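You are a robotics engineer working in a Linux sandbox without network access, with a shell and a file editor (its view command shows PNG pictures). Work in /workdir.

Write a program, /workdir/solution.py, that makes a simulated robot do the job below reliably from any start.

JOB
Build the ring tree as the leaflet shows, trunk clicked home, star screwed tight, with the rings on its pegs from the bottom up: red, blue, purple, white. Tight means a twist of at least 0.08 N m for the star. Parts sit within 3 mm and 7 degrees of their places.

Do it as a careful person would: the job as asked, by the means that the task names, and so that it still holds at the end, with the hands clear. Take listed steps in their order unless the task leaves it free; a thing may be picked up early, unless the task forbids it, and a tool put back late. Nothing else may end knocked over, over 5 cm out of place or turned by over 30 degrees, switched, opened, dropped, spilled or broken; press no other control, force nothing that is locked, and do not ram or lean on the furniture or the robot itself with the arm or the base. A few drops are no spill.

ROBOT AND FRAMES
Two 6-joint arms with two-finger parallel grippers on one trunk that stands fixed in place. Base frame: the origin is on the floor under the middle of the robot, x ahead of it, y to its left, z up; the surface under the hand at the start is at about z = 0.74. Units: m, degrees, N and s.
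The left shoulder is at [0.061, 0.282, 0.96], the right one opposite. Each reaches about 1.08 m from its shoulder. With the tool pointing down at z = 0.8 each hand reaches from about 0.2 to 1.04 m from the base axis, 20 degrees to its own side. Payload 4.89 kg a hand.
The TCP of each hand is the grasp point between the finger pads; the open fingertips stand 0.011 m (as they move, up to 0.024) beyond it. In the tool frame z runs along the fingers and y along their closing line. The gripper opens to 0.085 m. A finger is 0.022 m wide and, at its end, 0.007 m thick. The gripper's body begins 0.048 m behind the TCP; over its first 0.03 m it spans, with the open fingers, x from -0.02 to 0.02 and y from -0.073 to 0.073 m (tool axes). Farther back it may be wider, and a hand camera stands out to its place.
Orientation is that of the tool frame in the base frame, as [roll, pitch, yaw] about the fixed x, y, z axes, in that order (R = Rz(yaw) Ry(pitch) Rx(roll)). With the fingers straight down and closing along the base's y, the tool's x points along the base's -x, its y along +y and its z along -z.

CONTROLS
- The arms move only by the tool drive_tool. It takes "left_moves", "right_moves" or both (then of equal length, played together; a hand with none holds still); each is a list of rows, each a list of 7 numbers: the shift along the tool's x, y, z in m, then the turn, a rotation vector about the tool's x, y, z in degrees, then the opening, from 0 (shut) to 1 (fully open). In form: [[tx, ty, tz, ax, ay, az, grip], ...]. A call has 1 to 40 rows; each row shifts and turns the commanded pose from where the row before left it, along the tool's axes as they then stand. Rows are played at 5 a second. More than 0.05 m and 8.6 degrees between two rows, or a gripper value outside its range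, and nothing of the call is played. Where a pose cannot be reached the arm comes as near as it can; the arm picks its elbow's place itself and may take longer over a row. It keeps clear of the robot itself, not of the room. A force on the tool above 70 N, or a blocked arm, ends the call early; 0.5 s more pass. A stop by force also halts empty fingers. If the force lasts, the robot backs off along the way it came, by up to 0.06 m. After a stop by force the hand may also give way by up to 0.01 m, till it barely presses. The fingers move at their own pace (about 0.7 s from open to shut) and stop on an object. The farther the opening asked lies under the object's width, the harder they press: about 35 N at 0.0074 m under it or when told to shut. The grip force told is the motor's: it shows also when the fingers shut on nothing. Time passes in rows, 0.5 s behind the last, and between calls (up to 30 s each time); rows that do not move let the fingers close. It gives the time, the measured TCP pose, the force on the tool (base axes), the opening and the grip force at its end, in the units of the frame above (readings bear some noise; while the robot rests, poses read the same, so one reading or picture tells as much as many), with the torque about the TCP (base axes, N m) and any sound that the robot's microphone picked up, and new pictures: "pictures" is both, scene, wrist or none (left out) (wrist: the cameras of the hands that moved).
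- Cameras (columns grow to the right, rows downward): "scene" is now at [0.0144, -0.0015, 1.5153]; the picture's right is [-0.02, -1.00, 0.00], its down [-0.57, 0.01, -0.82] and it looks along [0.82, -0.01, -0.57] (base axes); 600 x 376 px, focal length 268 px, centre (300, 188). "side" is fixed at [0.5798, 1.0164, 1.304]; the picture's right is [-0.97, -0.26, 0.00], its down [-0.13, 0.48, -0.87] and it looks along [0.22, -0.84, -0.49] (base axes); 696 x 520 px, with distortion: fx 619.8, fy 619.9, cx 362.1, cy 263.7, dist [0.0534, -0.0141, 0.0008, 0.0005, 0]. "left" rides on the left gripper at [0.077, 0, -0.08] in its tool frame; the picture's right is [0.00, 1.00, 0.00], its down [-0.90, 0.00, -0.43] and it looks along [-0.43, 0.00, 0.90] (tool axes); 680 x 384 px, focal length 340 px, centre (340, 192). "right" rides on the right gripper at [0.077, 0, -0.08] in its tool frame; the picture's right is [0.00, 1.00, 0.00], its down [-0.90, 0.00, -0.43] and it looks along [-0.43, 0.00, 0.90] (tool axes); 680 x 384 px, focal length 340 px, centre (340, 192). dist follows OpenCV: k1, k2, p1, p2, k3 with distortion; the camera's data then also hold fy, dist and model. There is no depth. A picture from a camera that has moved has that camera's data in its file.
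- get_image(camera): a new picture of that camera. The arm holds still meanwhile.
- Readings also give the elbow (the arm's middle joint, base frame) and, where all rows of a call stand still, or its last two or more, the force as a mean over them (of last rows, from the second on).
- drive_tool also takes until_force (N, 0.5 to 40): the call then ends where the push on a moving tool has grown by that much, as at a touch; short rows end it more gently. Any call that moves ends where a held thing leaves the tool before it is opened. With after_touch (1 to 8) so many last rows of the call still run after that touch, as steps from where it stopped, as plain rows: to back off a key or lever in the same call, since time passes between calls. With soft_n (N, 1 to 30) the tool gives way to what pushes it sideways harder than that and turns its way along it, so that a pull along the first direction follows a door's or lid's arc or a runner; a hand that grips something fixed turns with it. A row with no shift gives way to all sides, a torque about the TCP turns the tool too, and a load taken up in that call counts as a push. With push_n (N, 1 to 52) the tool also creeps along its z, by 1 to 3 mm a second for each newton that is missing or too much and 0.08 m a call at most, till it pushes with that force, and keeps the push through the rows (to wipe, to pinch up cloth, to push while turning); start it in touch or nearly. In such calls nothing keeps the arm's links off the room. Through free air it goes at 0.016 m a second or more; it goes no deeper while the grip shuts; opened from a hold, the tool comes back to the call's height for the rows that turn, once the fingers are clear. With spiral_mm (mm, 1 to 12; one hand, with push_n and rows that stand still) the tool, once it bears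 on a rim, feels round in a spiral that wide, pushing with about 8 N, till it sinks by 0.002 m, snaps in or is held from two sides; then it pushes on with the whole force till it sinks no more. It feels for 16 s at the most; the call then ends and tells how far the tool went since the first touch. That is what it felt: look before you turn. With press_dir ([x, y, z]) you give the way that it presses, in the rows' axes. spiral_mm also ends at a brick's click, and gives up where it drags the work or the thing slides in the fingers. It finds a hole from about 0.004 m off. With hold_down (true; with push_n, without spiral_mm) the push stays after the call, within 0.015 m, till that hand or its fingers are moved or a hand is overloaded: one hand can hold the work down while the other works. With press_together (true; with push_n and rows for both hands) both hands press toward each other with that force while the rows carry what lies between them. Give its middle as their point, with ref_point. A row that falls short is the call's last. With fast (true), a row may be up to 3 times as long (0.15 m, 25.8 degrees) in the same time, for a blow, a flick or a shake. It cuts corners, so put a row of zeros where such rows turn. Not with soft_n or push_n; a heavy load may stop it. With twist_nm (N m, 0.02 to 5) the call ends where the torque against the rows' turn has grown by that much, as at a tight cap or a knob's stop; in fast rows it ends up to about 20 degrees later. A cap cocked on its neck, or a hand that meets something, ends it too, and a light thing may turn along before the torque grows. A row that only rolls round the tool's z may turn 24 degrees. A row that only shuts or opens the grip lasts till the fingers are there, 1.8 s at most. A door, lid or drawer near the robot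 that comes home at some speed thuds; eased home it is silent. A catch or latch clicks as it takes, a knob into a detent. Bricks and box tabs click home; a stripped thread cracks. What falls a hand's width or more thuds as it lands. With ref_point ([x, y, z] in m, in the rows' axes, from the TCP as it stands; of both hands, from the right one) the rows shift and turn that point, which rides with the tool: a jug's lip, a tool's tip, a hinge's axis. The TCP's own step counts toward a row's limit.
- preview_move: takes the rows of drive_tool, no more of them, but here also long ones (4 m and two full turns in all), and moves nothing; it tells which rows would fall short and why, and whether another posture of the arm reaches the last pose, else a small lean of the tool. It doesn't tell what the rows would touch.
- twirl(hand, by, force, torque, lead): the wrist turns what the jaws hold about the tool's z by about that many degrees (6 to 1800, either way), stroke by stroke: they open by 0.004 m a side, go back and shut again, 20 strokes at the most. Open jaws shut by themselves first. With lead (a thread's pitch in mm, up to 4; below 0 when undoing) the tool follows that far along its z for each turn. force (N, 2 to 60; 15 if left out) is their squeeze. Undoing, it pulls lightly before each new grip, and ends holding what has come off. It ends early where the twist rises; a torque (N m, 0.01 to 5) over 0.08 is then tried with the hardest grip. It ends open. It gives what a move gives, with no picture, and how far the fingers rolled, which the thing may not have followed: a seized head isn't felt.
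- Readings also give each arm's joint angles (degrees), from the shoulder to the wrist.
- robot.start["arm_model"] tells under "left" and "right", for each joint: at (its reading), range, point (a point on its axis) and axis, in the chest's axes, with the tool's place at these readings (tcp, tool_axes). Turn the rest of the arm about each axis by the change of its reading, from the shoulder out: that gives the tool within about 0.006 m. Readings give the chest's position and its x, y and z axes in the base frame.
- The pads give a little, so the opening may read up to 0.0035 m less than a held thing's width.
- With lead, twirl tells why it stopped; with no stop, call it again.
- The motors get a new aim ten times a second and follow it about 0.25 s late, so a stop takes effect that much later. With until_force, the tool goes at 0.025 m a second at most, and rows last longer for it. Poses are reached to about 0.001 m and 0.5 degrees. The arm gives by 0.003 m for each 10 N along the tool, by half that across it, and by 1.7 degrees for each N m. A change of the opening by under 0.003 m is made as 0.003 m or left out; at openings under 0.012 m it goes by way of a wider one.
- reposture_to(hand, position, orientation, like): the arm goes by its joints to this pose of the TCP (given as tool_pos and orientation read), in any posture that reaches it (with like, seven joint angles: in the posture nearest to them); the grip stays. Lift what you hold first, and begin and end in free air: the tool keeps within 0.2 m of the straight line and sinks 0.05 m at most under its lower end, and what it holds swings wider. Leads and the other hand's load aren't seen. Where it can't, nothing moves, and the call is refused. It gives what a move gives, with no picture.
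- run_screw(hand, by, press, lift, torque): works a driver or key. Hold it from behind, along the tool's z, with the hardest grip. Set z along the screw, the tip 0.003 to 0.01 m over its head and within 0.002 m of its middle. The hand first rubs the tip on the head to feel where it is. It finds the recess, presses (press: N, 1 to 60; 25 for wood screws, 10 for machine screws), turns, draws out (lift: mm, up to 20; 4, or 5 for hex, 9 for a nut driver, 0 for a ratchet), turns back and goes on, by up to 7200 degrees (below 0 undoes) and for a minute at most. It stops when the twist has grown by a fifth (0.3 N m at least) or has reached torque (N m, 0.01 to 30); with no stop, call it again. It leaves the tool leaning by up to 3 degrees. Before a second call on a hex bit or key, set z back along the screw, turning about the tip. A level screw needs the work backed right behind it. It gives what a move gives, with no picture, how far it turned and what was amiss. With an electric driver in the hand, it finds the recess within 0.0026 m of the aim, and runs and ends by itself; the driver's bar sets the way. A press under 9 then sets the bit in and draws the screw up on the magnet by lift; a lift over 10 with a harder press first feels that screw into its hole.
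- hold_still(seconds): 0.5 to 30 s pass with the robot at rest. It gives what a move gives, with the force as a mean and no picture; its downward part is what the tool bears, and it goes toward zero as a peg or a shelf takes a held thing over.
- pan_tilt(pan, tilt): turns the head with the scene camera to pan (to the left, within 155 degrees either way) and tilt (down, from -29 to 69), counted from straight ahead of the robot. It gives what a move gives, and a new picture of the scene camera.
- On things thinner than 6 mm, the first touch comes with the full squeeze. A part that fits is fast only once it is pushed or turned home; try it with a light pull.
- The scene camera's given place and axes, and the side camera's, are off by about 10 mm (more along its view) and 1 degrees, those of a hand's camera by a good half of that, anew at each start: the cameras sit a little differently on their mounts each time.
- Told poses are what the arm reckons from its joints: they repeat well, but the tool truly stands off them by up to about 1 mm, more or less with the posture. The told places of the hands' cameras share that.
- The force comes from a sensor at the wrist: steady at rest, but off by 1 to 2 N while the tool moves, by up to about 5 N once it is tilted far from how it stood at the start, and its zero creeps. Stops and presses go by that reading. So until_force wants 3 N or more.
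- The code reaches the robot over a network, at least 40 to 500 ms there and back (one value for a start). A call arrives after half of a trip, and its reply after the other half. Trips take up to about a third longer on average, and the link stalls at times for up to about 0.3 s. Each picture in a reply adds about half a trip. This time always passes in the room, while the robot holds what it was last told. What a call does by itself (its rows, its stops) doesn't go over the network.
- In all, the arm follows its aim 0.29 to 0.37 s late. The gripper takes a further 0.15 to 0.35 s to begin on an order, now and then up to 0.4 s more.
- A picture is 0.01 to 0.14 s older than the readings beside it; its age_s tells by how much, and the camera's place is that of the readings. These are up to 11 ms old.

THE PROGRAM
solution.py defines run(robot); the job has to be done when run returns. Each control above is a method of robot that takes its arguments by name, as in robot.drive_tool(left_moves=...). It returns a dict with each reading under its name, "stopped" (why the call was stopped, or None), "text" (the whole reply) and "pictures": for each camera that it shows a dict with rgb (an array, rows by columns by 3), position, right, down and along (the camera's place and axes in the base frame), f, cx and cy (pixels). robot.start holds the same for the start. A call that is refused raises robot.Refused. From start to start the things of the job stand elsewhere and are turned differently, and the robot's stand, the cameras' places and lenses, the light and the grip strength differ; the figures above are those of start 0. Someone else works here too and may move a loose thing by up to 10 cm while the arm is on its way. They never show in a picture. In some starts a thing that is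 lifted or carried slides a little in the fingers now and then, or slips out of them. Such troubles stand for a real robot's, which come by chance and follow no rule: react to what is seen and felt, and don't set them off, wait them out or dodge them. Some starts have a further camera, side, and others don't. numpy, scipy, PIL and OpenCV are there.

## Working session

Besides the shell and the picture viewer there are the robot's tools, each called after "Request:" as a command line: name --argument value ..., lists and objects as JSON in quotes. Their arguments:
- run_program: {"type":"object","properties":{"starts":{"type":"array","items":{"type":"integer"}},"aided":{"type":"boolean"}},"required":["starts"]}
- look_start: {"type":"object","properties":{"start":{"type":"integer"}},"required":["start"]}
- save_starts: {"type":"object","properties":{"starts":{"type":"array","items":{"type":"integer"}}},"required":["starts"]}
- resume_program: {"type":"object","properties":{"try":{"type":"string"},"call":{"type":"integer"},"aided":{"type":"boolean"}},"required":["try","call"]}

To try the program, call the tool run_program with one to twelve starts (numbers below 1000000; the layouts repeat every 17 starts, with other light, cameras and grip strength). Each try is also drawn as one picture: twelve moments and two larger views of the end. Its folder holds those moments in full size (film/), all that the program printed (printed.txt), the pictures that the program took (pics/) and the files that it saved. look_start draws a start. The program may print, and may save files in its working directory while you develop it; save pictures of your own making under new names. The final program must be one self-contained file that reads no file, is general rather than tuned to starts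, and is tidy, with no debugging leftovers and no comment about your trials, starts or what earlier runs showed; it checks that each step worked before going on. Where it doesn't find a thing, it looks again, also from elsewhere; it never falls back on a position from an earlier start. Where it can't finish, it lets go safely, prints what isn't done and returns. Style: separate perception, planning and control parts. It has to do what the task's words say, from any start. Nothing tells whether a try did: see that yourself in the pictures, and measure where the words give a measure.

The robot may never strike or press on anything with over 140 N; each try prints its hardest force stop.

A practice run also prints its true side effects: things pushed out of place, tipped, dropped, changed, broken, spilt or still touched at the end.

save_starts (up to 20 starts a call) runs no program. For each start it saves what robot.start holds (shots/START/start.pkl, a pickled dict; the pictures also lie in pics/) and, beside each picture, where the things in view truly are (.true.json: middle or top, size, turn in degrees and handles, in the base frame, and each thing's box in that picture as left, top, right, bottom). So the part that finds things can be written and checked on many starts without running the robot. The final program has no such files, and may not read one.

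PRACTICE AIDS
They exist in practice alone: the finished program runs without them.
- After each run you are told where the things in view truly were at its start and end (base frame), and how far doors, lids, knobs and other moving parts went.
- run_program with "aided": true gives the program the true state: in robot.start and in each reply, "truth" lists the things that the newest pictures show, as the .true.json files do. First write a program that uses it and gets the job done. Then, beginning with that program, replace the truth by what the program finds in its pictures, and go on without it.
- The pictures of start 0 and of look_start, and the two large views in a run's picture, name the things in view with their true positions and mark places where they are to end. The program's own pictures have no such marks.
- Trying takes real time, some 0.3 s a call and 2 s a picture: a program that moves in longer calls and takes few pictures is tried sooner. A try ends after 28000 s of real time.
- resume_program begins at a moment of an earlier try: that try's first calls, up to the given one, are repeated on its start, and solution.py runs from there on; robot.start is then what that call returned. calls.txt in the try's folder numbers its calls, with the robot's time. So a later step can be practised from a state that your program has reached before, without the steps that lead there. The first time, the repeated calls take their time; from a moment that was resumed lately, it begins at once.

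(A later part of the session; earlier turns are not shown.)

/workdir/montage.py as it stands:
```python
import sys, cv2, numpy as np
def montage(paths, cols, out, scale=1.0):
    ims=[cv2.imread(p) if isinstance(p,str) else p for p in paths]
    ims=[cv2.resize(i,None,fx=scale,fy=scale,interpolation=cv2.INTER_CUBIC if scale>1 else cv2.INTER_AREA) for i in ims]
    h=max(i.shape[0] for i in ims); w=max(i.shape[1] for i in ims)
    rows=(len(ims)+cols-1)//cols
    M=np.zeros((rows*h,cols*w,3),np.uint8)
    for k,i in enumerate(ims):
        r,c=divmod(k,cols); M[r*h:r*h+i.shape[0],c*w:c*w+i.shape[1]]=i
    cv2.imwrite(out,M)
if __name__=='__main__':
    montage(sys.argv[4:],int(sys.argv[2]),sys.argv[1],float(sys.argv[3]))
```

View /workdir/v/a.png

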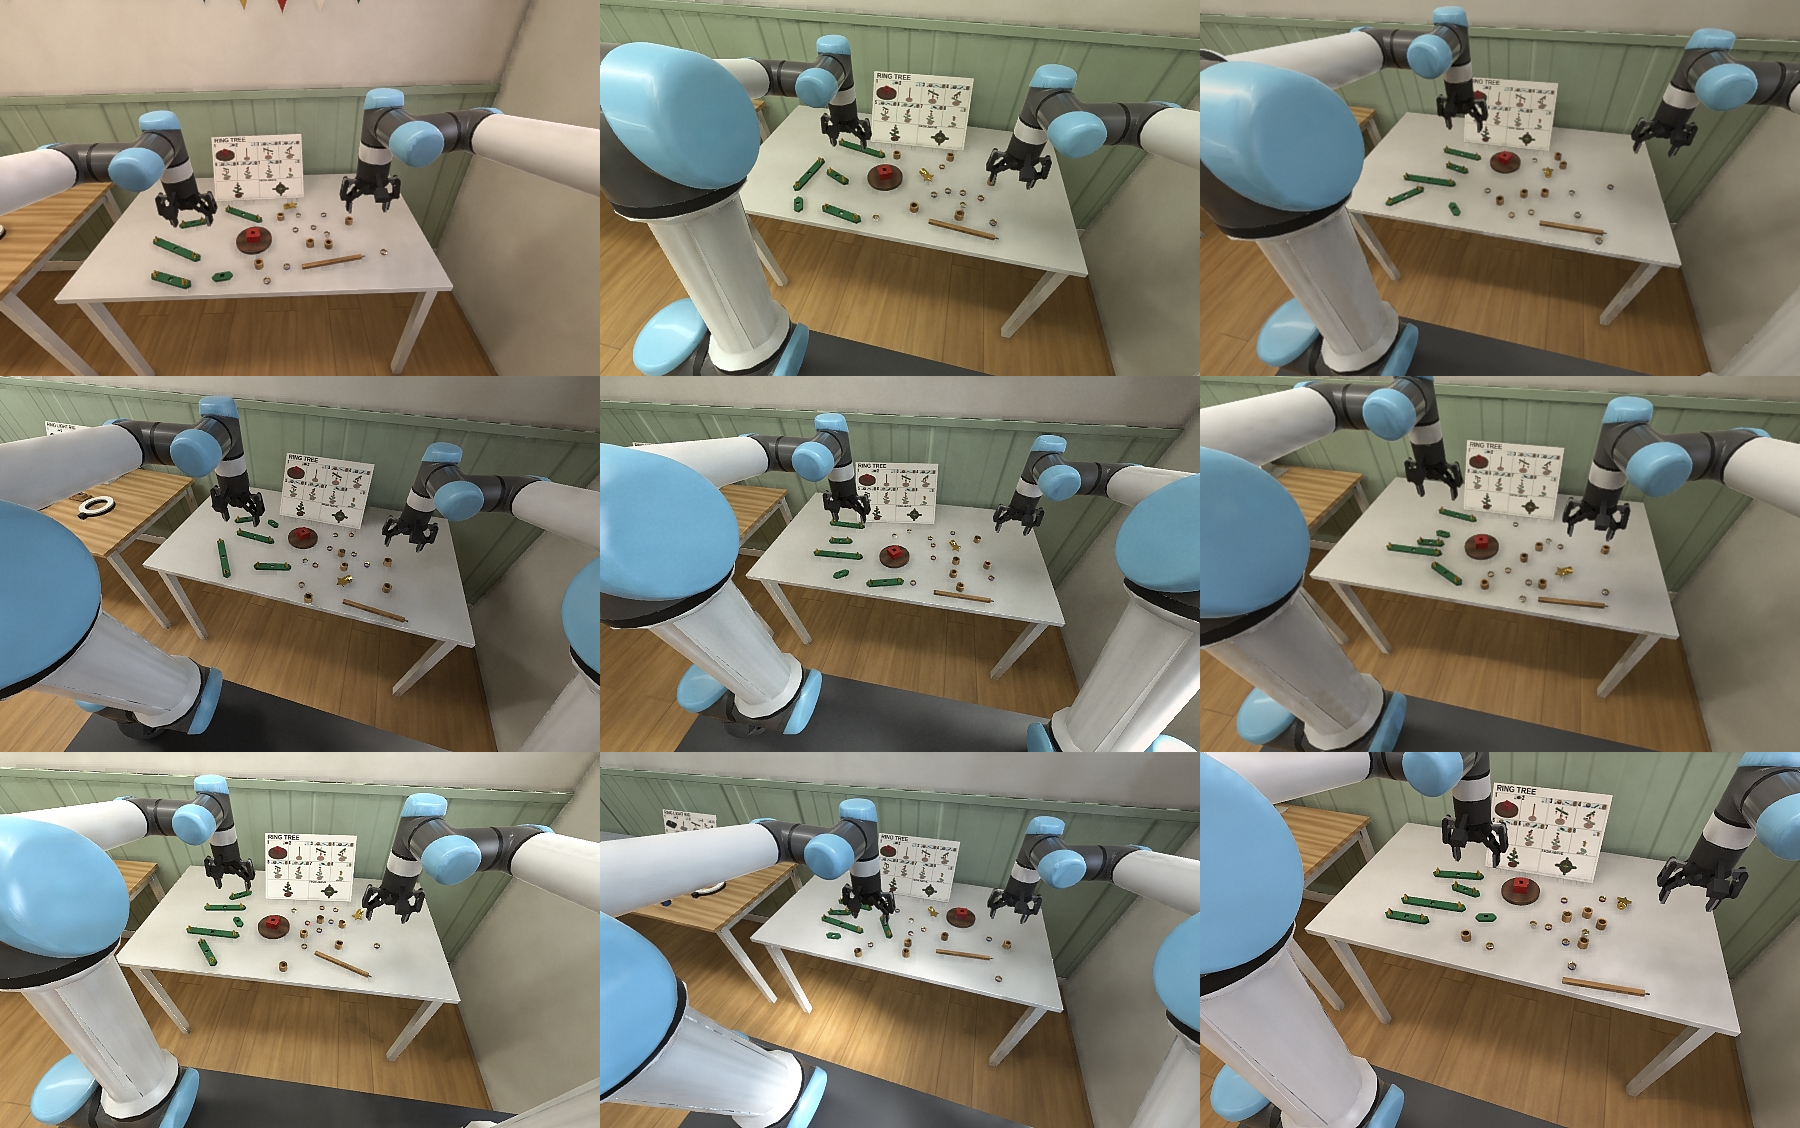

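View /workdir/v/b.png

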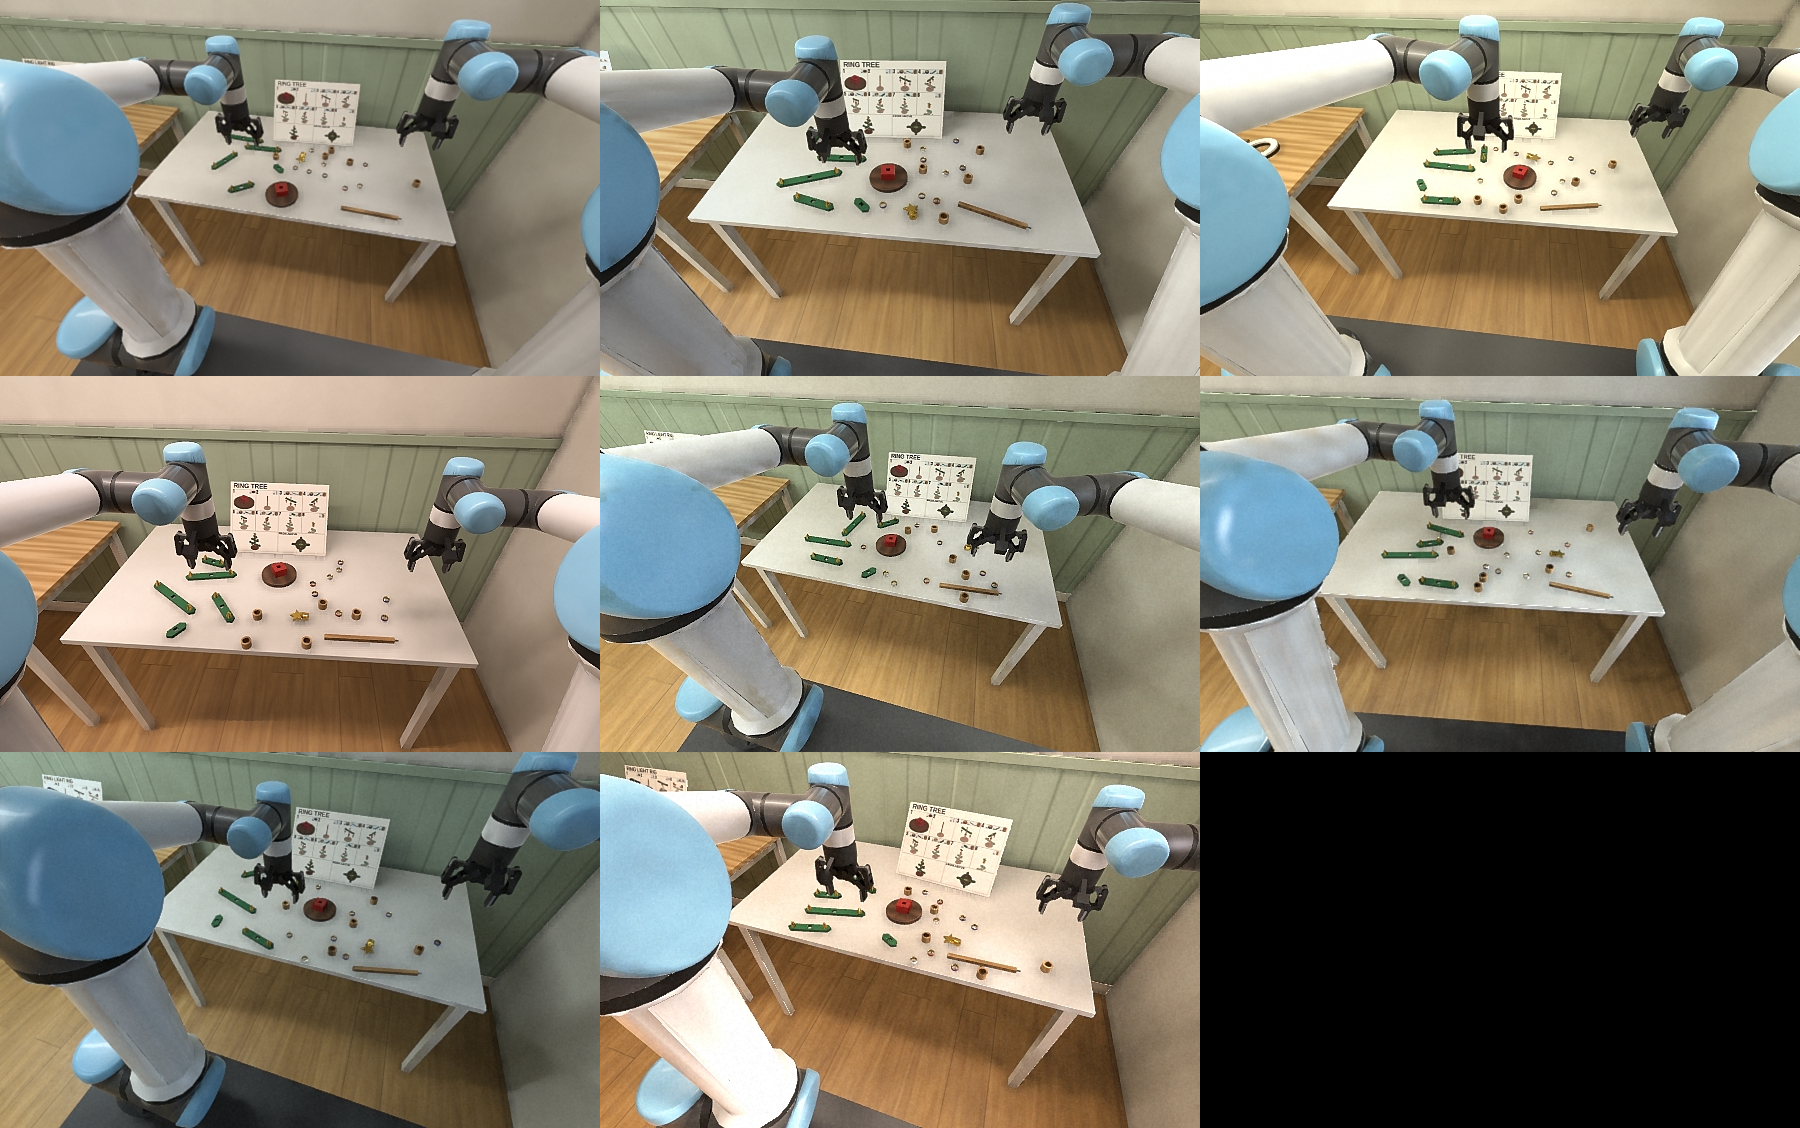

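```bash
cd /workdir && cat > lib0.py <<'E'
import numpy as np, math, pickle
from scipy.spatial.transform import Rotation as Rot
def Rz(d): return Rot.from_euler('z',d,degrees=True).as_matrix()
def Ry(d): return Rot.from_euler('y',d,degrees=True).as_matrix()
def Rx(d): return Rot.from_euler('x',d,degrees=True).as_matrix()
DOWN=np.diag([-1.,1,-1])
CAM=np.array([0.077,0,-0.08]); ALONG=np.array([-0.431,0,0.9024])
class H:
    def __init__(s,robot,side):
        s.r=robot; s.side=side; s.last=robot.start; s.grip=1.0
    def pose(s):
        return np.array(s.last[s.side+'_tool_pos']), Rot.from_euler('xyz',s.last[s.side+'_orientation'],degrees=True).as_matrix()
    def rows(s,p0,R0,p1,R1,g,step=0.04,turn=8.0):
        rv=Rot.from_matrix(R0.T@R1).as_rotvec(degrees=True)
        n=max(1,int(math.ceil(max(np.linalg.norm(p1-p0)/step,np.linalg.norm(rv)/turn))))
        out=[];R=R0
        for i in range(n):
            out.append([float(v) for v in list(R.T@(p1-p0)/n)+list(rv/n)+[g]])
            R=R@Rot.from_rotvec(rv/n,degrees=True).as_matrix()
        return out
    def drive(s,rows,**k):
        s.last=s.r.drive_tool(**{s.side+'_moves':rows},**k); return s.last
    def go(s,p,R=None,g=None,step=0.04,**k):
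        p0,R0=s.pose()
        if g is not None: s.grip=g
        rows=s.rows(p0,R0,np.array(p,float),R0 if R is None else R,s.grip,step)
        while len(rows)>40:
            s.drive(rows[:40]); rows=rows[40:]
        return s.drive(rows,**k)
    def look(s,target,R,dist,**k):
        p=np.array(target)-R@(CAM+dist*ALONG)
        r=s.go(p,R,pictures='wrist',**k)
        print('look',np.round(p,4),r[s.side+'_tool_pos'],r['stopped'])
        return r
E
cat lib0.py > solution.py; cat >> solution.py <<'E'
import os
def run(robot):
    print(os.getcwd(), os.listdir('.'))
    print([a for a in dir(robot) if not a.startswith('_')])
    L=H(robot,'left'); Rr=H(robot,'right')
    r=L.look([1.09,0.16,0.86],DOWN@Ry(25),0.32); print(r['text']); print(r.keys())
    for y in (0.24,0.16,0.08):
        for x,z in ((1.13,0.92),(1.09,0.86),(1.05,0.80)):
            L.look([x,y,z],Ry(-25)@DOWN,0.2)
    L.go([0.7,0.3,1.0],DOWN)
    L.look([0.78,0.178,0.79],DOWN,0.2)
    L.look([0.78,0.178,0.79],Ry(25)@DOWN,0.17)
    L.look([0.607,0.441,0.76],DOWN,0.2)
    L.look([0.62,0.27,0.76],DOWN,0.17)
    L.look([0.62,0.11,0.75],DOWN,0.16)
    L.look([0.95,0.05,0.75],DOWN,0.18)
    L.go([0.6,0.35,1.0],DOWN)
    Rr.look([0.67,-0.12,0.75],DOWN,0.22)
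    Rr.look([0.69,-0.22,0.75],DOWN,0.16)
    Rr.look([0.66,-0.02,0.75],DOWN,0.16)
    Rr.look([0.83,-0.06,0.75],DOWN,0.17)
    Rr.look([0.93,-0.06,0.75],DOWN,0.17)
    Rr.look([0.96,0.03,0.75],Rz(60)@DOWN,0.16)
E
sed -i 's/DOWN@Ry(25),0.32/Ry(-25)@DOWN,0.32/' solution.py
```

```text
(no output)
```

Request:
run_program --starts '[0]' --aided true

```text
start 0: the program ran to its end; ended at 44 s after 24 calls; force stops 0; side effects: none; picture: runs/002_start0/film.png
truly, at the start (base frame, m): tree base middle [0.78, 0.178, 0.765], turned -85.0 degrees; wooden bead middle [0.911, 0.078, 0.753], turned -81.0 degrees; longest bough middle [0.747, 0.473, 0.757], turned 63.0 degrees; red ring middle [0.845, -0.06, 0.745], turned 49.0 degrees; red ring middle [0.834, 0.014, 0.745], turned -19.0 degrees; wooden bead middle [0.741, -0.111, 0.753], turned -74.0 degrees; long bough middle [0.94, 0.244, 0.757], turned 62.0 degrees; blue ring middle [0.649, 0.047, 0.745], turned 132.0 degrees; blue ring middle [0.923, -0.11, 0.745], turned -24.0 degrees; wooden bead middle [0.657, 0.146, 0.753], turned 13.0 degrees; medium bough middle [0.607, 0.441, 0.757], turned -108.0 degrees; purple ring middle [0.593, 0.113, 0.745], turned 79.0 degrees; purple ring middle [0.701, -0.312, 0.745], turned -128.0 degrees; wooden bead middle [0.751, -0.041, 0.753], turned 137.0 degrees; short bough middle [0.892, 0.45, 0.757], turned 104.0 degrees; white ring middle [0.805, -0.112, 0.745], turned -6.0 degrees
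truly, at the end (base frame, m): tree base middle [0.78, 0.178, 0.765], turned -85.0 degrees; wooden bead middle [0.911, 0.078, 0.753], turned -81.0 degrees; longest bough middle [0.747, 0.473, 0.757], turned 63.0 degrees; red ring middle [0.845, -0.06, 0.745], turned 49.0 degrees; red ring middle [0.834, 0.014, 0.745], turned -19.0 degrees; wooden bead middle [0.741, -0.111, 0.753], turned -74.0 degrees; long bough middle [0.94, 0.244, 0.757], turned 62.0 degrees; blue ring middle [0.649, 0.047, 0.745], turned 132.0 degrees; blue ring middle [0.923, -0.11, 0.745], turned -24.0 degrees; wooden bead middle [0.657, 0.146, 0.753], turned 13.0 degrees; medium bough middle [0.607, 0.441, 0.757], turned -108.0 degrees; purple ring middle [0.593, 0.113, 0.745], turned 79.0 degrees; purple ring middle [0.701, -0.312, 0.745], turned -128.0 degrees; wooden bead middle [0.751, -0.041, 0.753], turned 137.0 degrees; short bough middle [0.892, 0.45, 0.757], turned 104.0 degrees; white ring middle [0.805, -0.112, 0.745], turned -6.0 degrees
, 0.1597, 1.0238] None
time_s: 2.7
left_tool_pos: [0.9463, 0.1597, 1.0238]
left_orientation: [179.9, 24.6, 179.8]
left_ft_force: [0.0, 0.4, 0.7]
left_ft_torque: [-0.11, 0.04, -0.05]
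left_width: 0.0852
left_grip_force: 0.0
left_joint angles: [9.0, 51.8, 0.0, 41.2, 117.3, 93.7, 8.0]
left_elbow: [0.3891, 0.3608, 1.223]
right_tool_pos: [0.5694, -0.1805, 1.0661]
right_orientation: [-180.0, 0.0, -180.0]
right_ft_force: [-0.6, 0.0, 1.0]
right_ft_torque: [-0.01, -0.07, 0.0]
right_width: 0.0852
right_grip_force: 0.1
right_joint angles: [11.4, 8.3, 0.0, 92.3, 100.7, 90.0, 11.4]
right_elbow: [0.119, -0.4011, 1.381]
left joints allow a turn about the tool's z of: [180.0, -160.0]
chest position: [0.0001, -0.0001, 0.96]
chest axes: [[1.0, -0.0001, 0.0], [0.0001, 1.0, 0.0001], [0.0, -0.0001, 1.0]]
head pan, tilt: [-0.9, 35.0]
dict_keys(['stopped', 'text', 'time_s', 'left_tool_pos', 'left_orientation', 'left_ft_force', 'left_ft_torque', 'left_width', 'left_grip_force', 'left_joint angles', 'left_elbow', 'right_tool_pos', 'right_orientation', 'right_ft_force', 'right_ft_torque', 'right_width', 'right_grip_force', 'right_joint angles', 'right_elbow', "left joints allow a turn about the tool's z of", 'chest position', 'chest axes', 'head pan, tilt', 'truth', 'pictures'])
look [1.0792 0.24   1.0072] [1.0221, 0.2066, 1.0145] None
look [1.0392 0.24   0.9472] [1.039, 0.2405, 0.9465] None
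look [0.9992 0.24   0.8872] [0.999, 0.2402, 0.8869] None
look [1.0792 0.16   1.0072] [1.0372, 0.201, 0.9451] None
look [1.0392 0.16   0.9472] [1.0355, 0.192, 0.9453] None
look [0.9992 0.16   0.8872] [0.9997, 0.1605, 0.8882] None
look [1.0792 0.08   1.0072] [1.0225, 0.1354, 0.9228] None
look [1.0392 0.08   0.9472] [1.0223, 0.1338, 0.9238] None
look [0.9992 0.08   0.8872] [0.999, 0.0806, 0.8876] None
look [0.7708 0.178  0.8905] [0.7697, 0.1785, 0.89] None
look [0.8144 0.178  0.855 ] [0.8145, 0.1788, 0.8556] None
look [0.5978 0.441  0.8605] [0.5977, 0.4407, 0.8617] None
look [0.6237 0.27   0.8334] [0.6235, 0.2693, 0.8329] None
look [0.628  0.11   0.8144] [0.6274, 0.1096, 0.8148] None
look [0.9494 0.05   0.8324] [0.9057, 0.0582, 0.8292] None
look [ 0.6522 -0.12    0.8685] [0.652, -0.1198, 0.8686] None
look [ 0.698  -0.22    0.8144] [0.6983, -0.2195, 0.8145] None
look [ 0.668  -0.02    0.8144] [0.6687, -0.0199, 0.8138] None
look [ 0.8337 -0.06    0.8234] [0.8334, -0.061, 0.8233] None
look [ 0.9337 -0.06    0.8234] [0.91, -0.0611, 0.8246] None
look [0.964  0.037  0.8144] [0.9098, -0.059, 0.8239] None
```

```bash
cd /workdir && ls runs/002_start0 runs/002_start0/pics; head -5 runs/002_start0/printed.txt; cat runs/002_start0/calls.txt | head -30
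```

```text
runs/002_start0:
calls.txt
film
film.png
pics
printed.txt
solution.py

runs/002_start0/pics:
000_left.json
000_left.png
000_right.json
000_right.png
000_scene.json
000_scene.png
000_side.json
000_side.png
001_left.json
001_left.png
002_left.json
002_left.png
003_left.json
003_left.png
005_left.json
005_left.png
006_left.json
006_left.png
007_left.json
007_left.png
008_left.json
008_left.png
009_left.json
009_left.png
011_left.json
011_left.png
012_left.json
012_left.png
015_left.json
015_left.png
016_left.json
016_left.png
017_left.json
017_left.png
019_left.json
019_left.png
020_left.json
020_left.png
021_left.json
021_left.png
024_right.json
024_right.png
026_right.json
026_right.png
027_right.json
027_right.png
028_right.json
028_right.png
030_right.json
030_right.png
031_right.json
031_right.png
/workdir/runs/002_start0 ['.link', 'solution.py', 'printed.txt', 'pics']
['Refused', 'start']
look [0.9466 0.16   1.0235] [0.9463, 0.1597, 1.0238] None
time_s: 2.7
left_tool_pos: [0.9463, 0.1597, 1.0238]
1 2.7 s drive_tool
2 4.3 s drive_tool
3 5.5 s drive_tool
4 6.9 s drive_tool
5 8.3 s drive_tool
6 9.3 s drive_tool
7 10.5 s drive_tool
8 11.6 s drive_tool
9 12.6 s drive_tool
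10 13.8 s drive_tool
11 17.4 s drive_tool
12 19.9 s drive_tool
13 21.7 s drive_tool
14 24.3 s drive_tool
15 26.0 s drive_tool
16 27.7 s drive_tool
17 30.1 s drive_tool
18 34.3 s drive_tool
19 36.2 s drive_tool
20 37.7 s drive_tool
21 39.6 s drive_tool
22 41.3 s drive_tool
23 42.7 s drive_tool
24 43.7 s drive_tool
```

View /workdir/runs/002_start0/film.png

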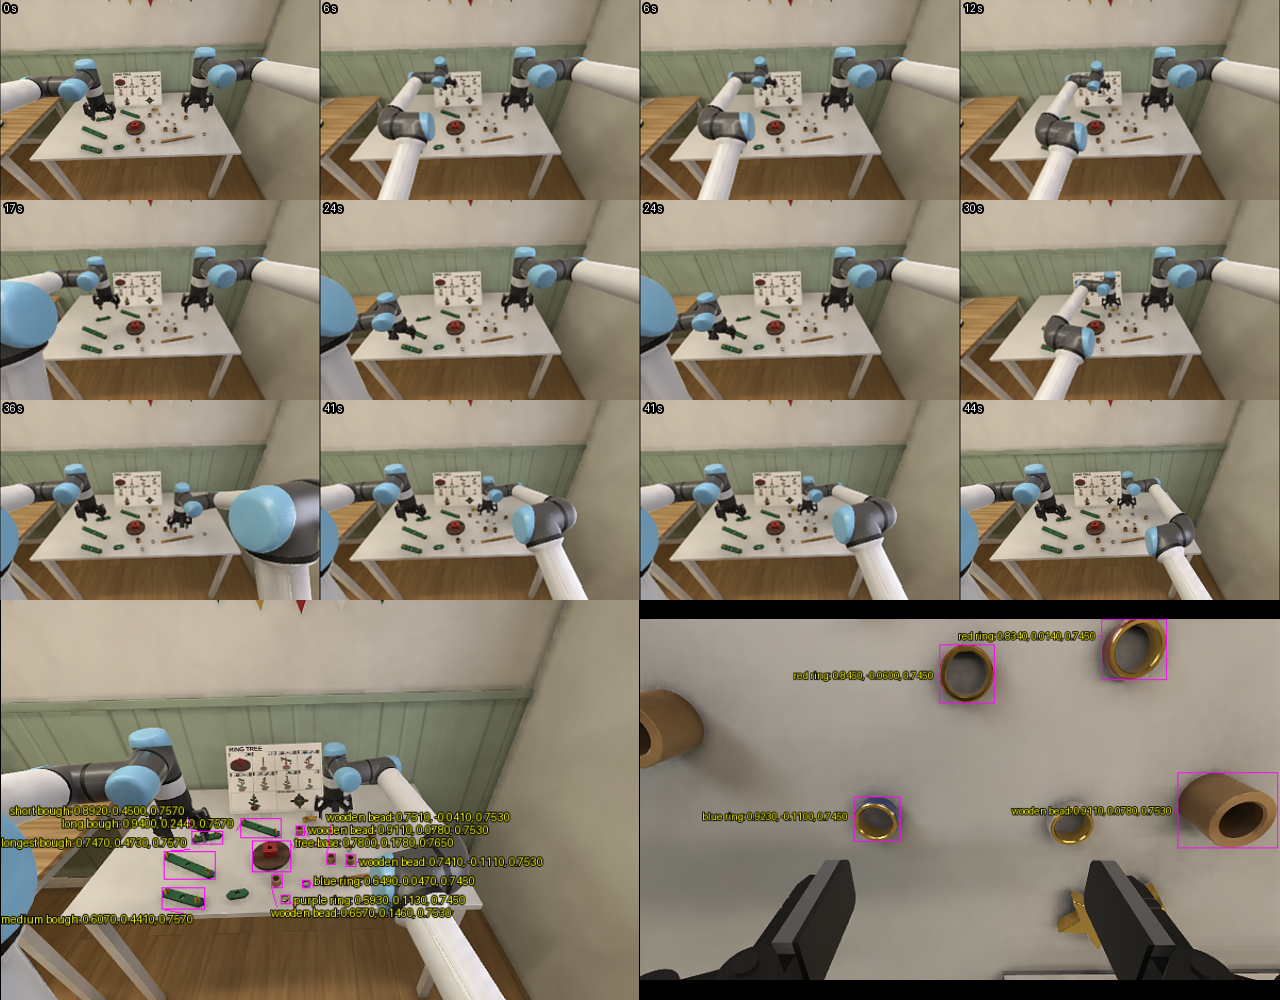

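```bash
cd /workdir && python3 - <<'E'
import cv2,glob
from montage import montage
fs=sorted(glob.glob('runs/002_start0/pics/0*_left.png'))[1:]
montage([cv2.rotate(cv2.imread(f),cv2.ROTATE_180) for f in fs[:10]],3,'v/a.png')
montage([cv2.rotate(cv2.imread(f),cv2.ROTATE_180) for f in fs[10:]+sorted(glob.glob('runs/002_start0/pics/0*_right.png'))[1:]],3,'v/b.png')
print(fs)
E
```

```text
['runs/002_start0/pics/001_left.png', 'runs/002_start0/pics/002_left.png', 'runs/002_start0/pics/003_left.png', 'runs/002_start0/pics/005_left.png', 'runs/002_start0/pics/006_left.png', 'runs/002_start0/pics/007_left.png', 'runs/002_start0/pics/008_left.png', 'runs/002_start0/pics/009_left.png', 'runs/002_start0/pics/011_left.png', 'runs/002_start0/pics/012_left.png', 'runs/002_start0/pics/015_left.png', 'runs/002_start0/pics/016_left.png', 'runs/002_start0/pics/017_left.png', 'runs/002_start0/pics/019_left.png', 'runs/002_start0/pics/020_left.png', 'runs/002_start0/pics/021_left.png']
```

View /workdir/v/a.png

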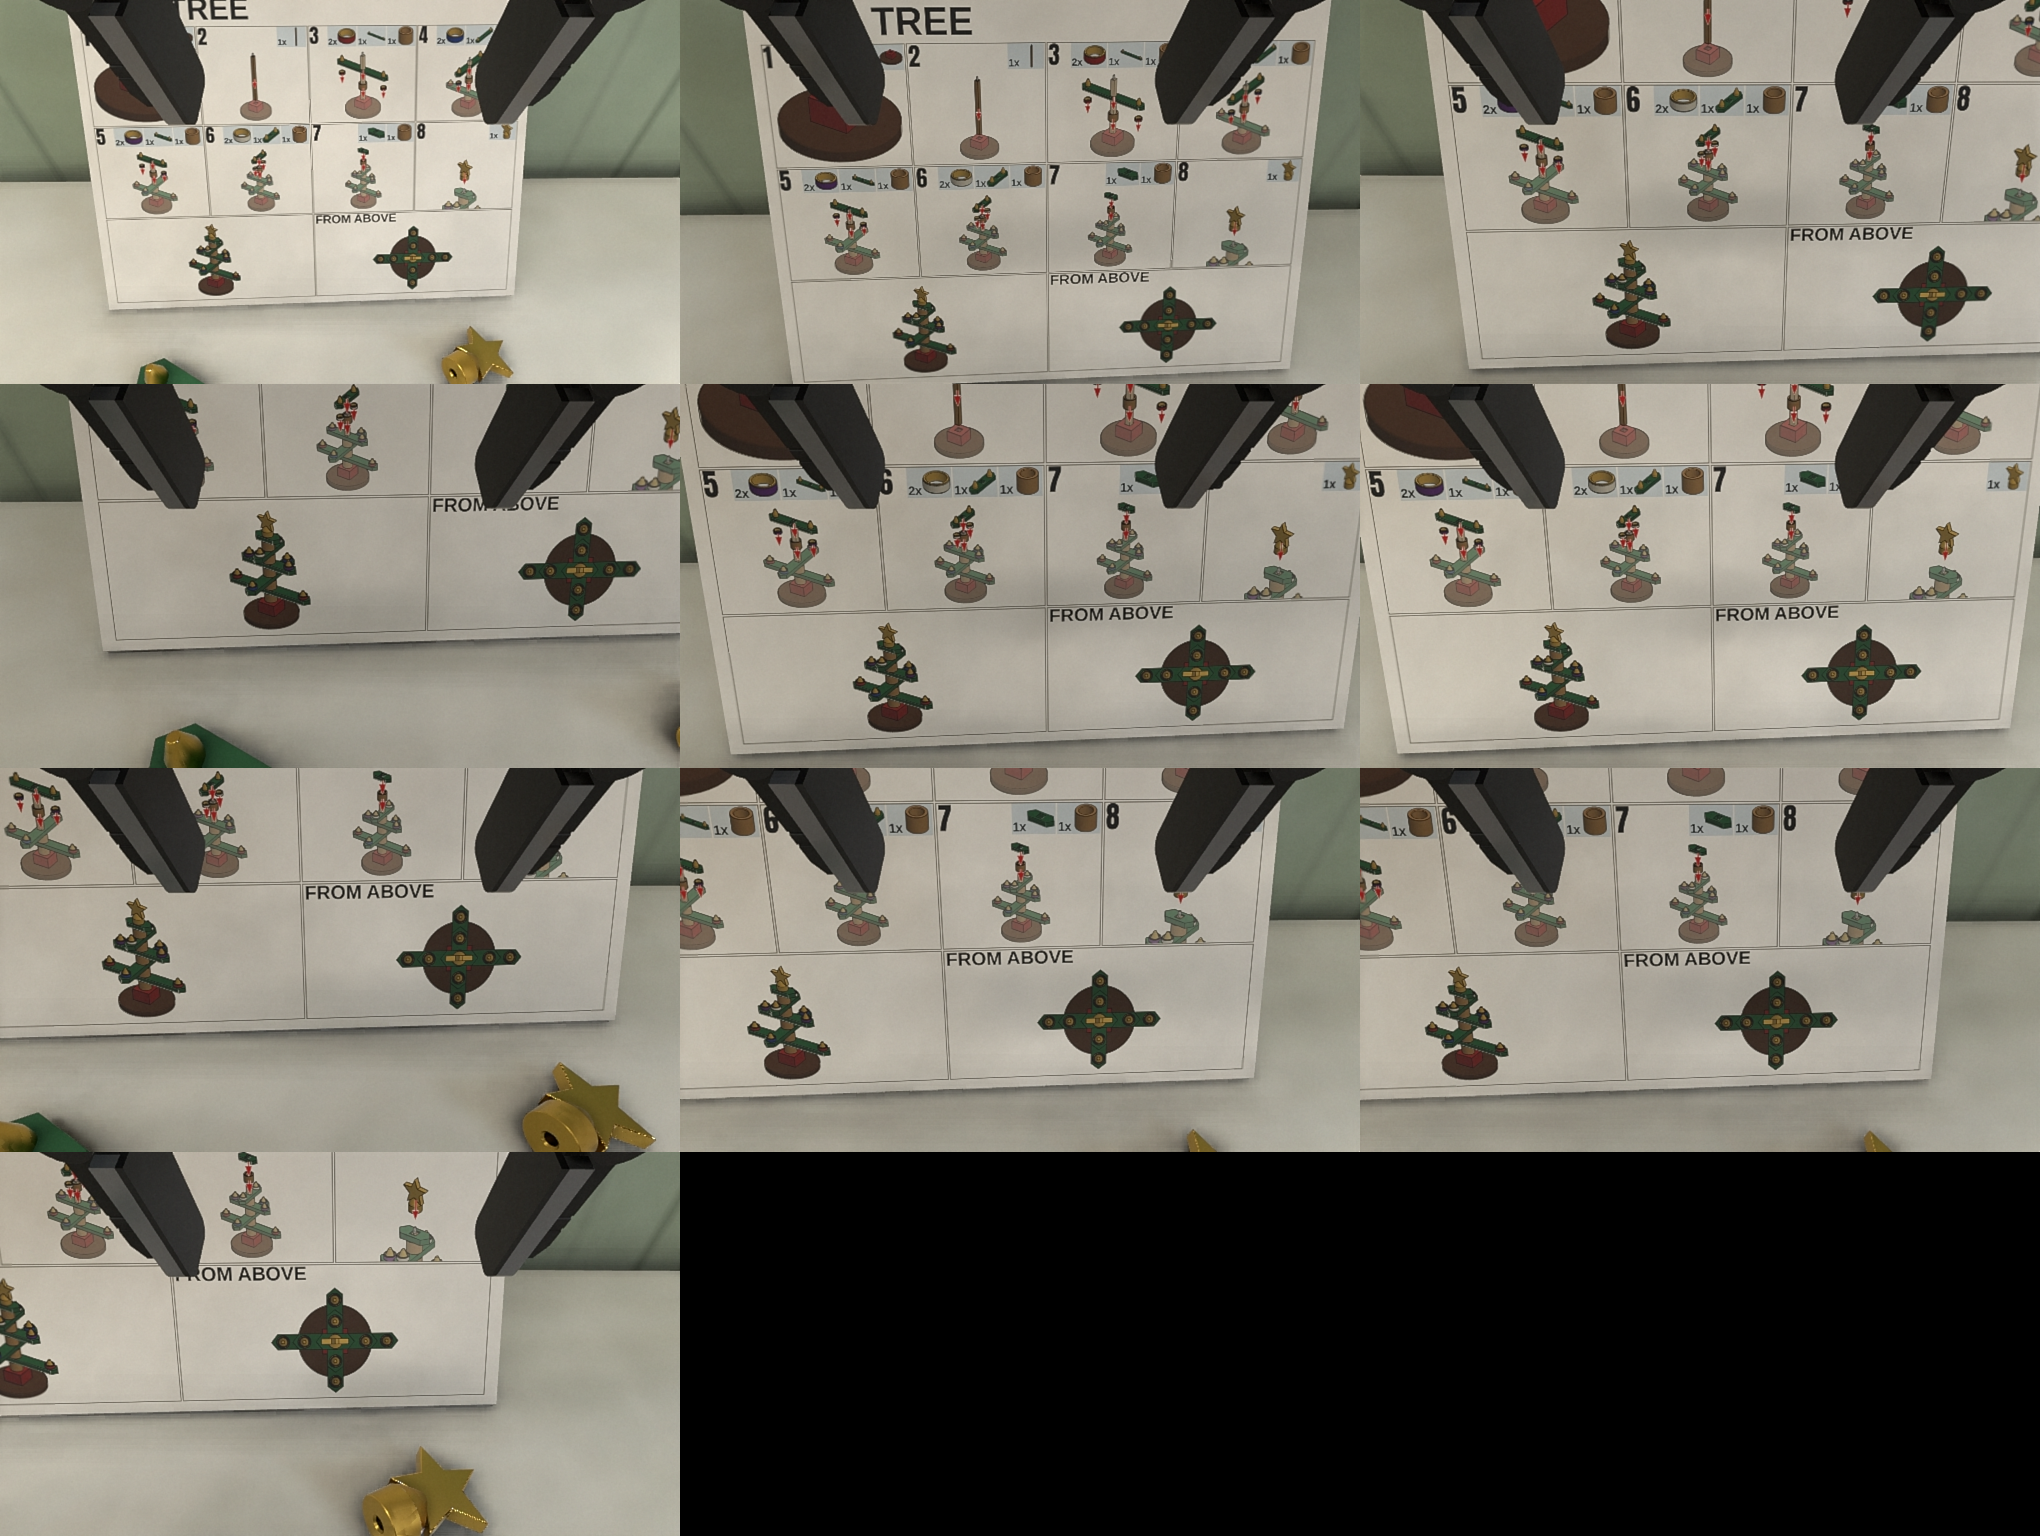

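View /workdir/v/b.png

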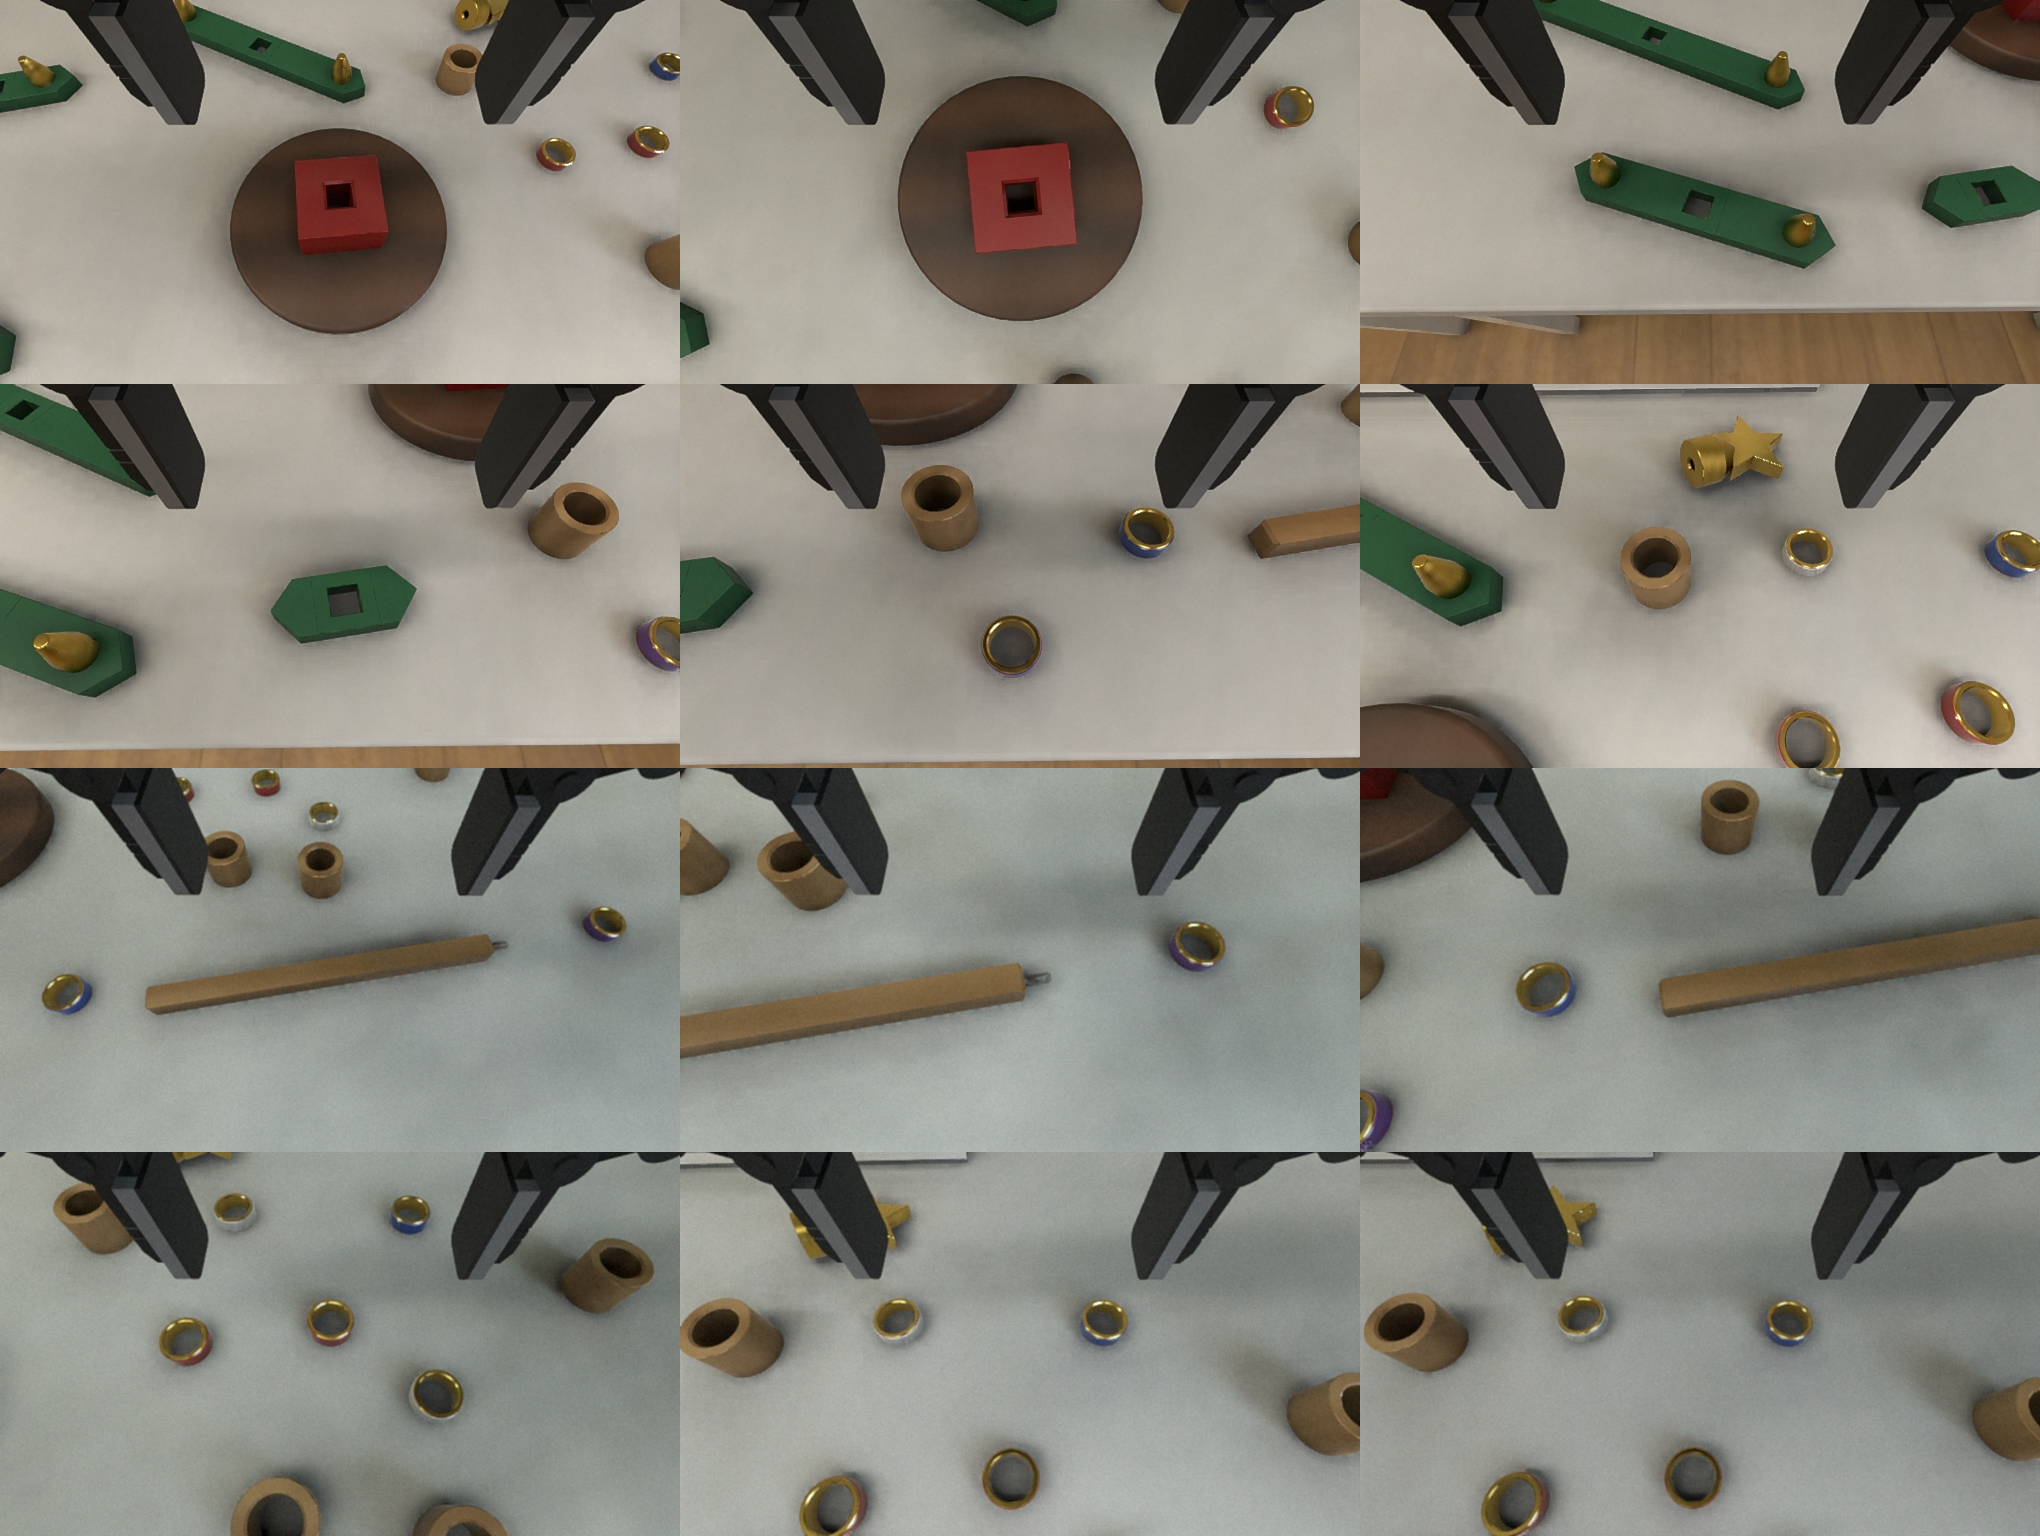

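```bash
cd /workdir && python3 - <<'E'
import cv2,glob
from montage import montage
def R(n): return cv2.rotate(cv2.imread(f'runs/002_start0/pics/{n:03d}_left.png'),cv2.ROTATE_180)
a=R(2); cv2.imwrite('v/a.png',cv2.resize(a[30:290,190:650],None,fx=4,fy=4,interpolation=cv2.INTER_CUBIC))
b=R(7); cv2.imwrite('v/b.png',cv2.resize(b[0:370,0:680],None,fx=3,fy=3,interpolation=cv2.INTER_CUBIC))
E
```

```text
(no output)
```

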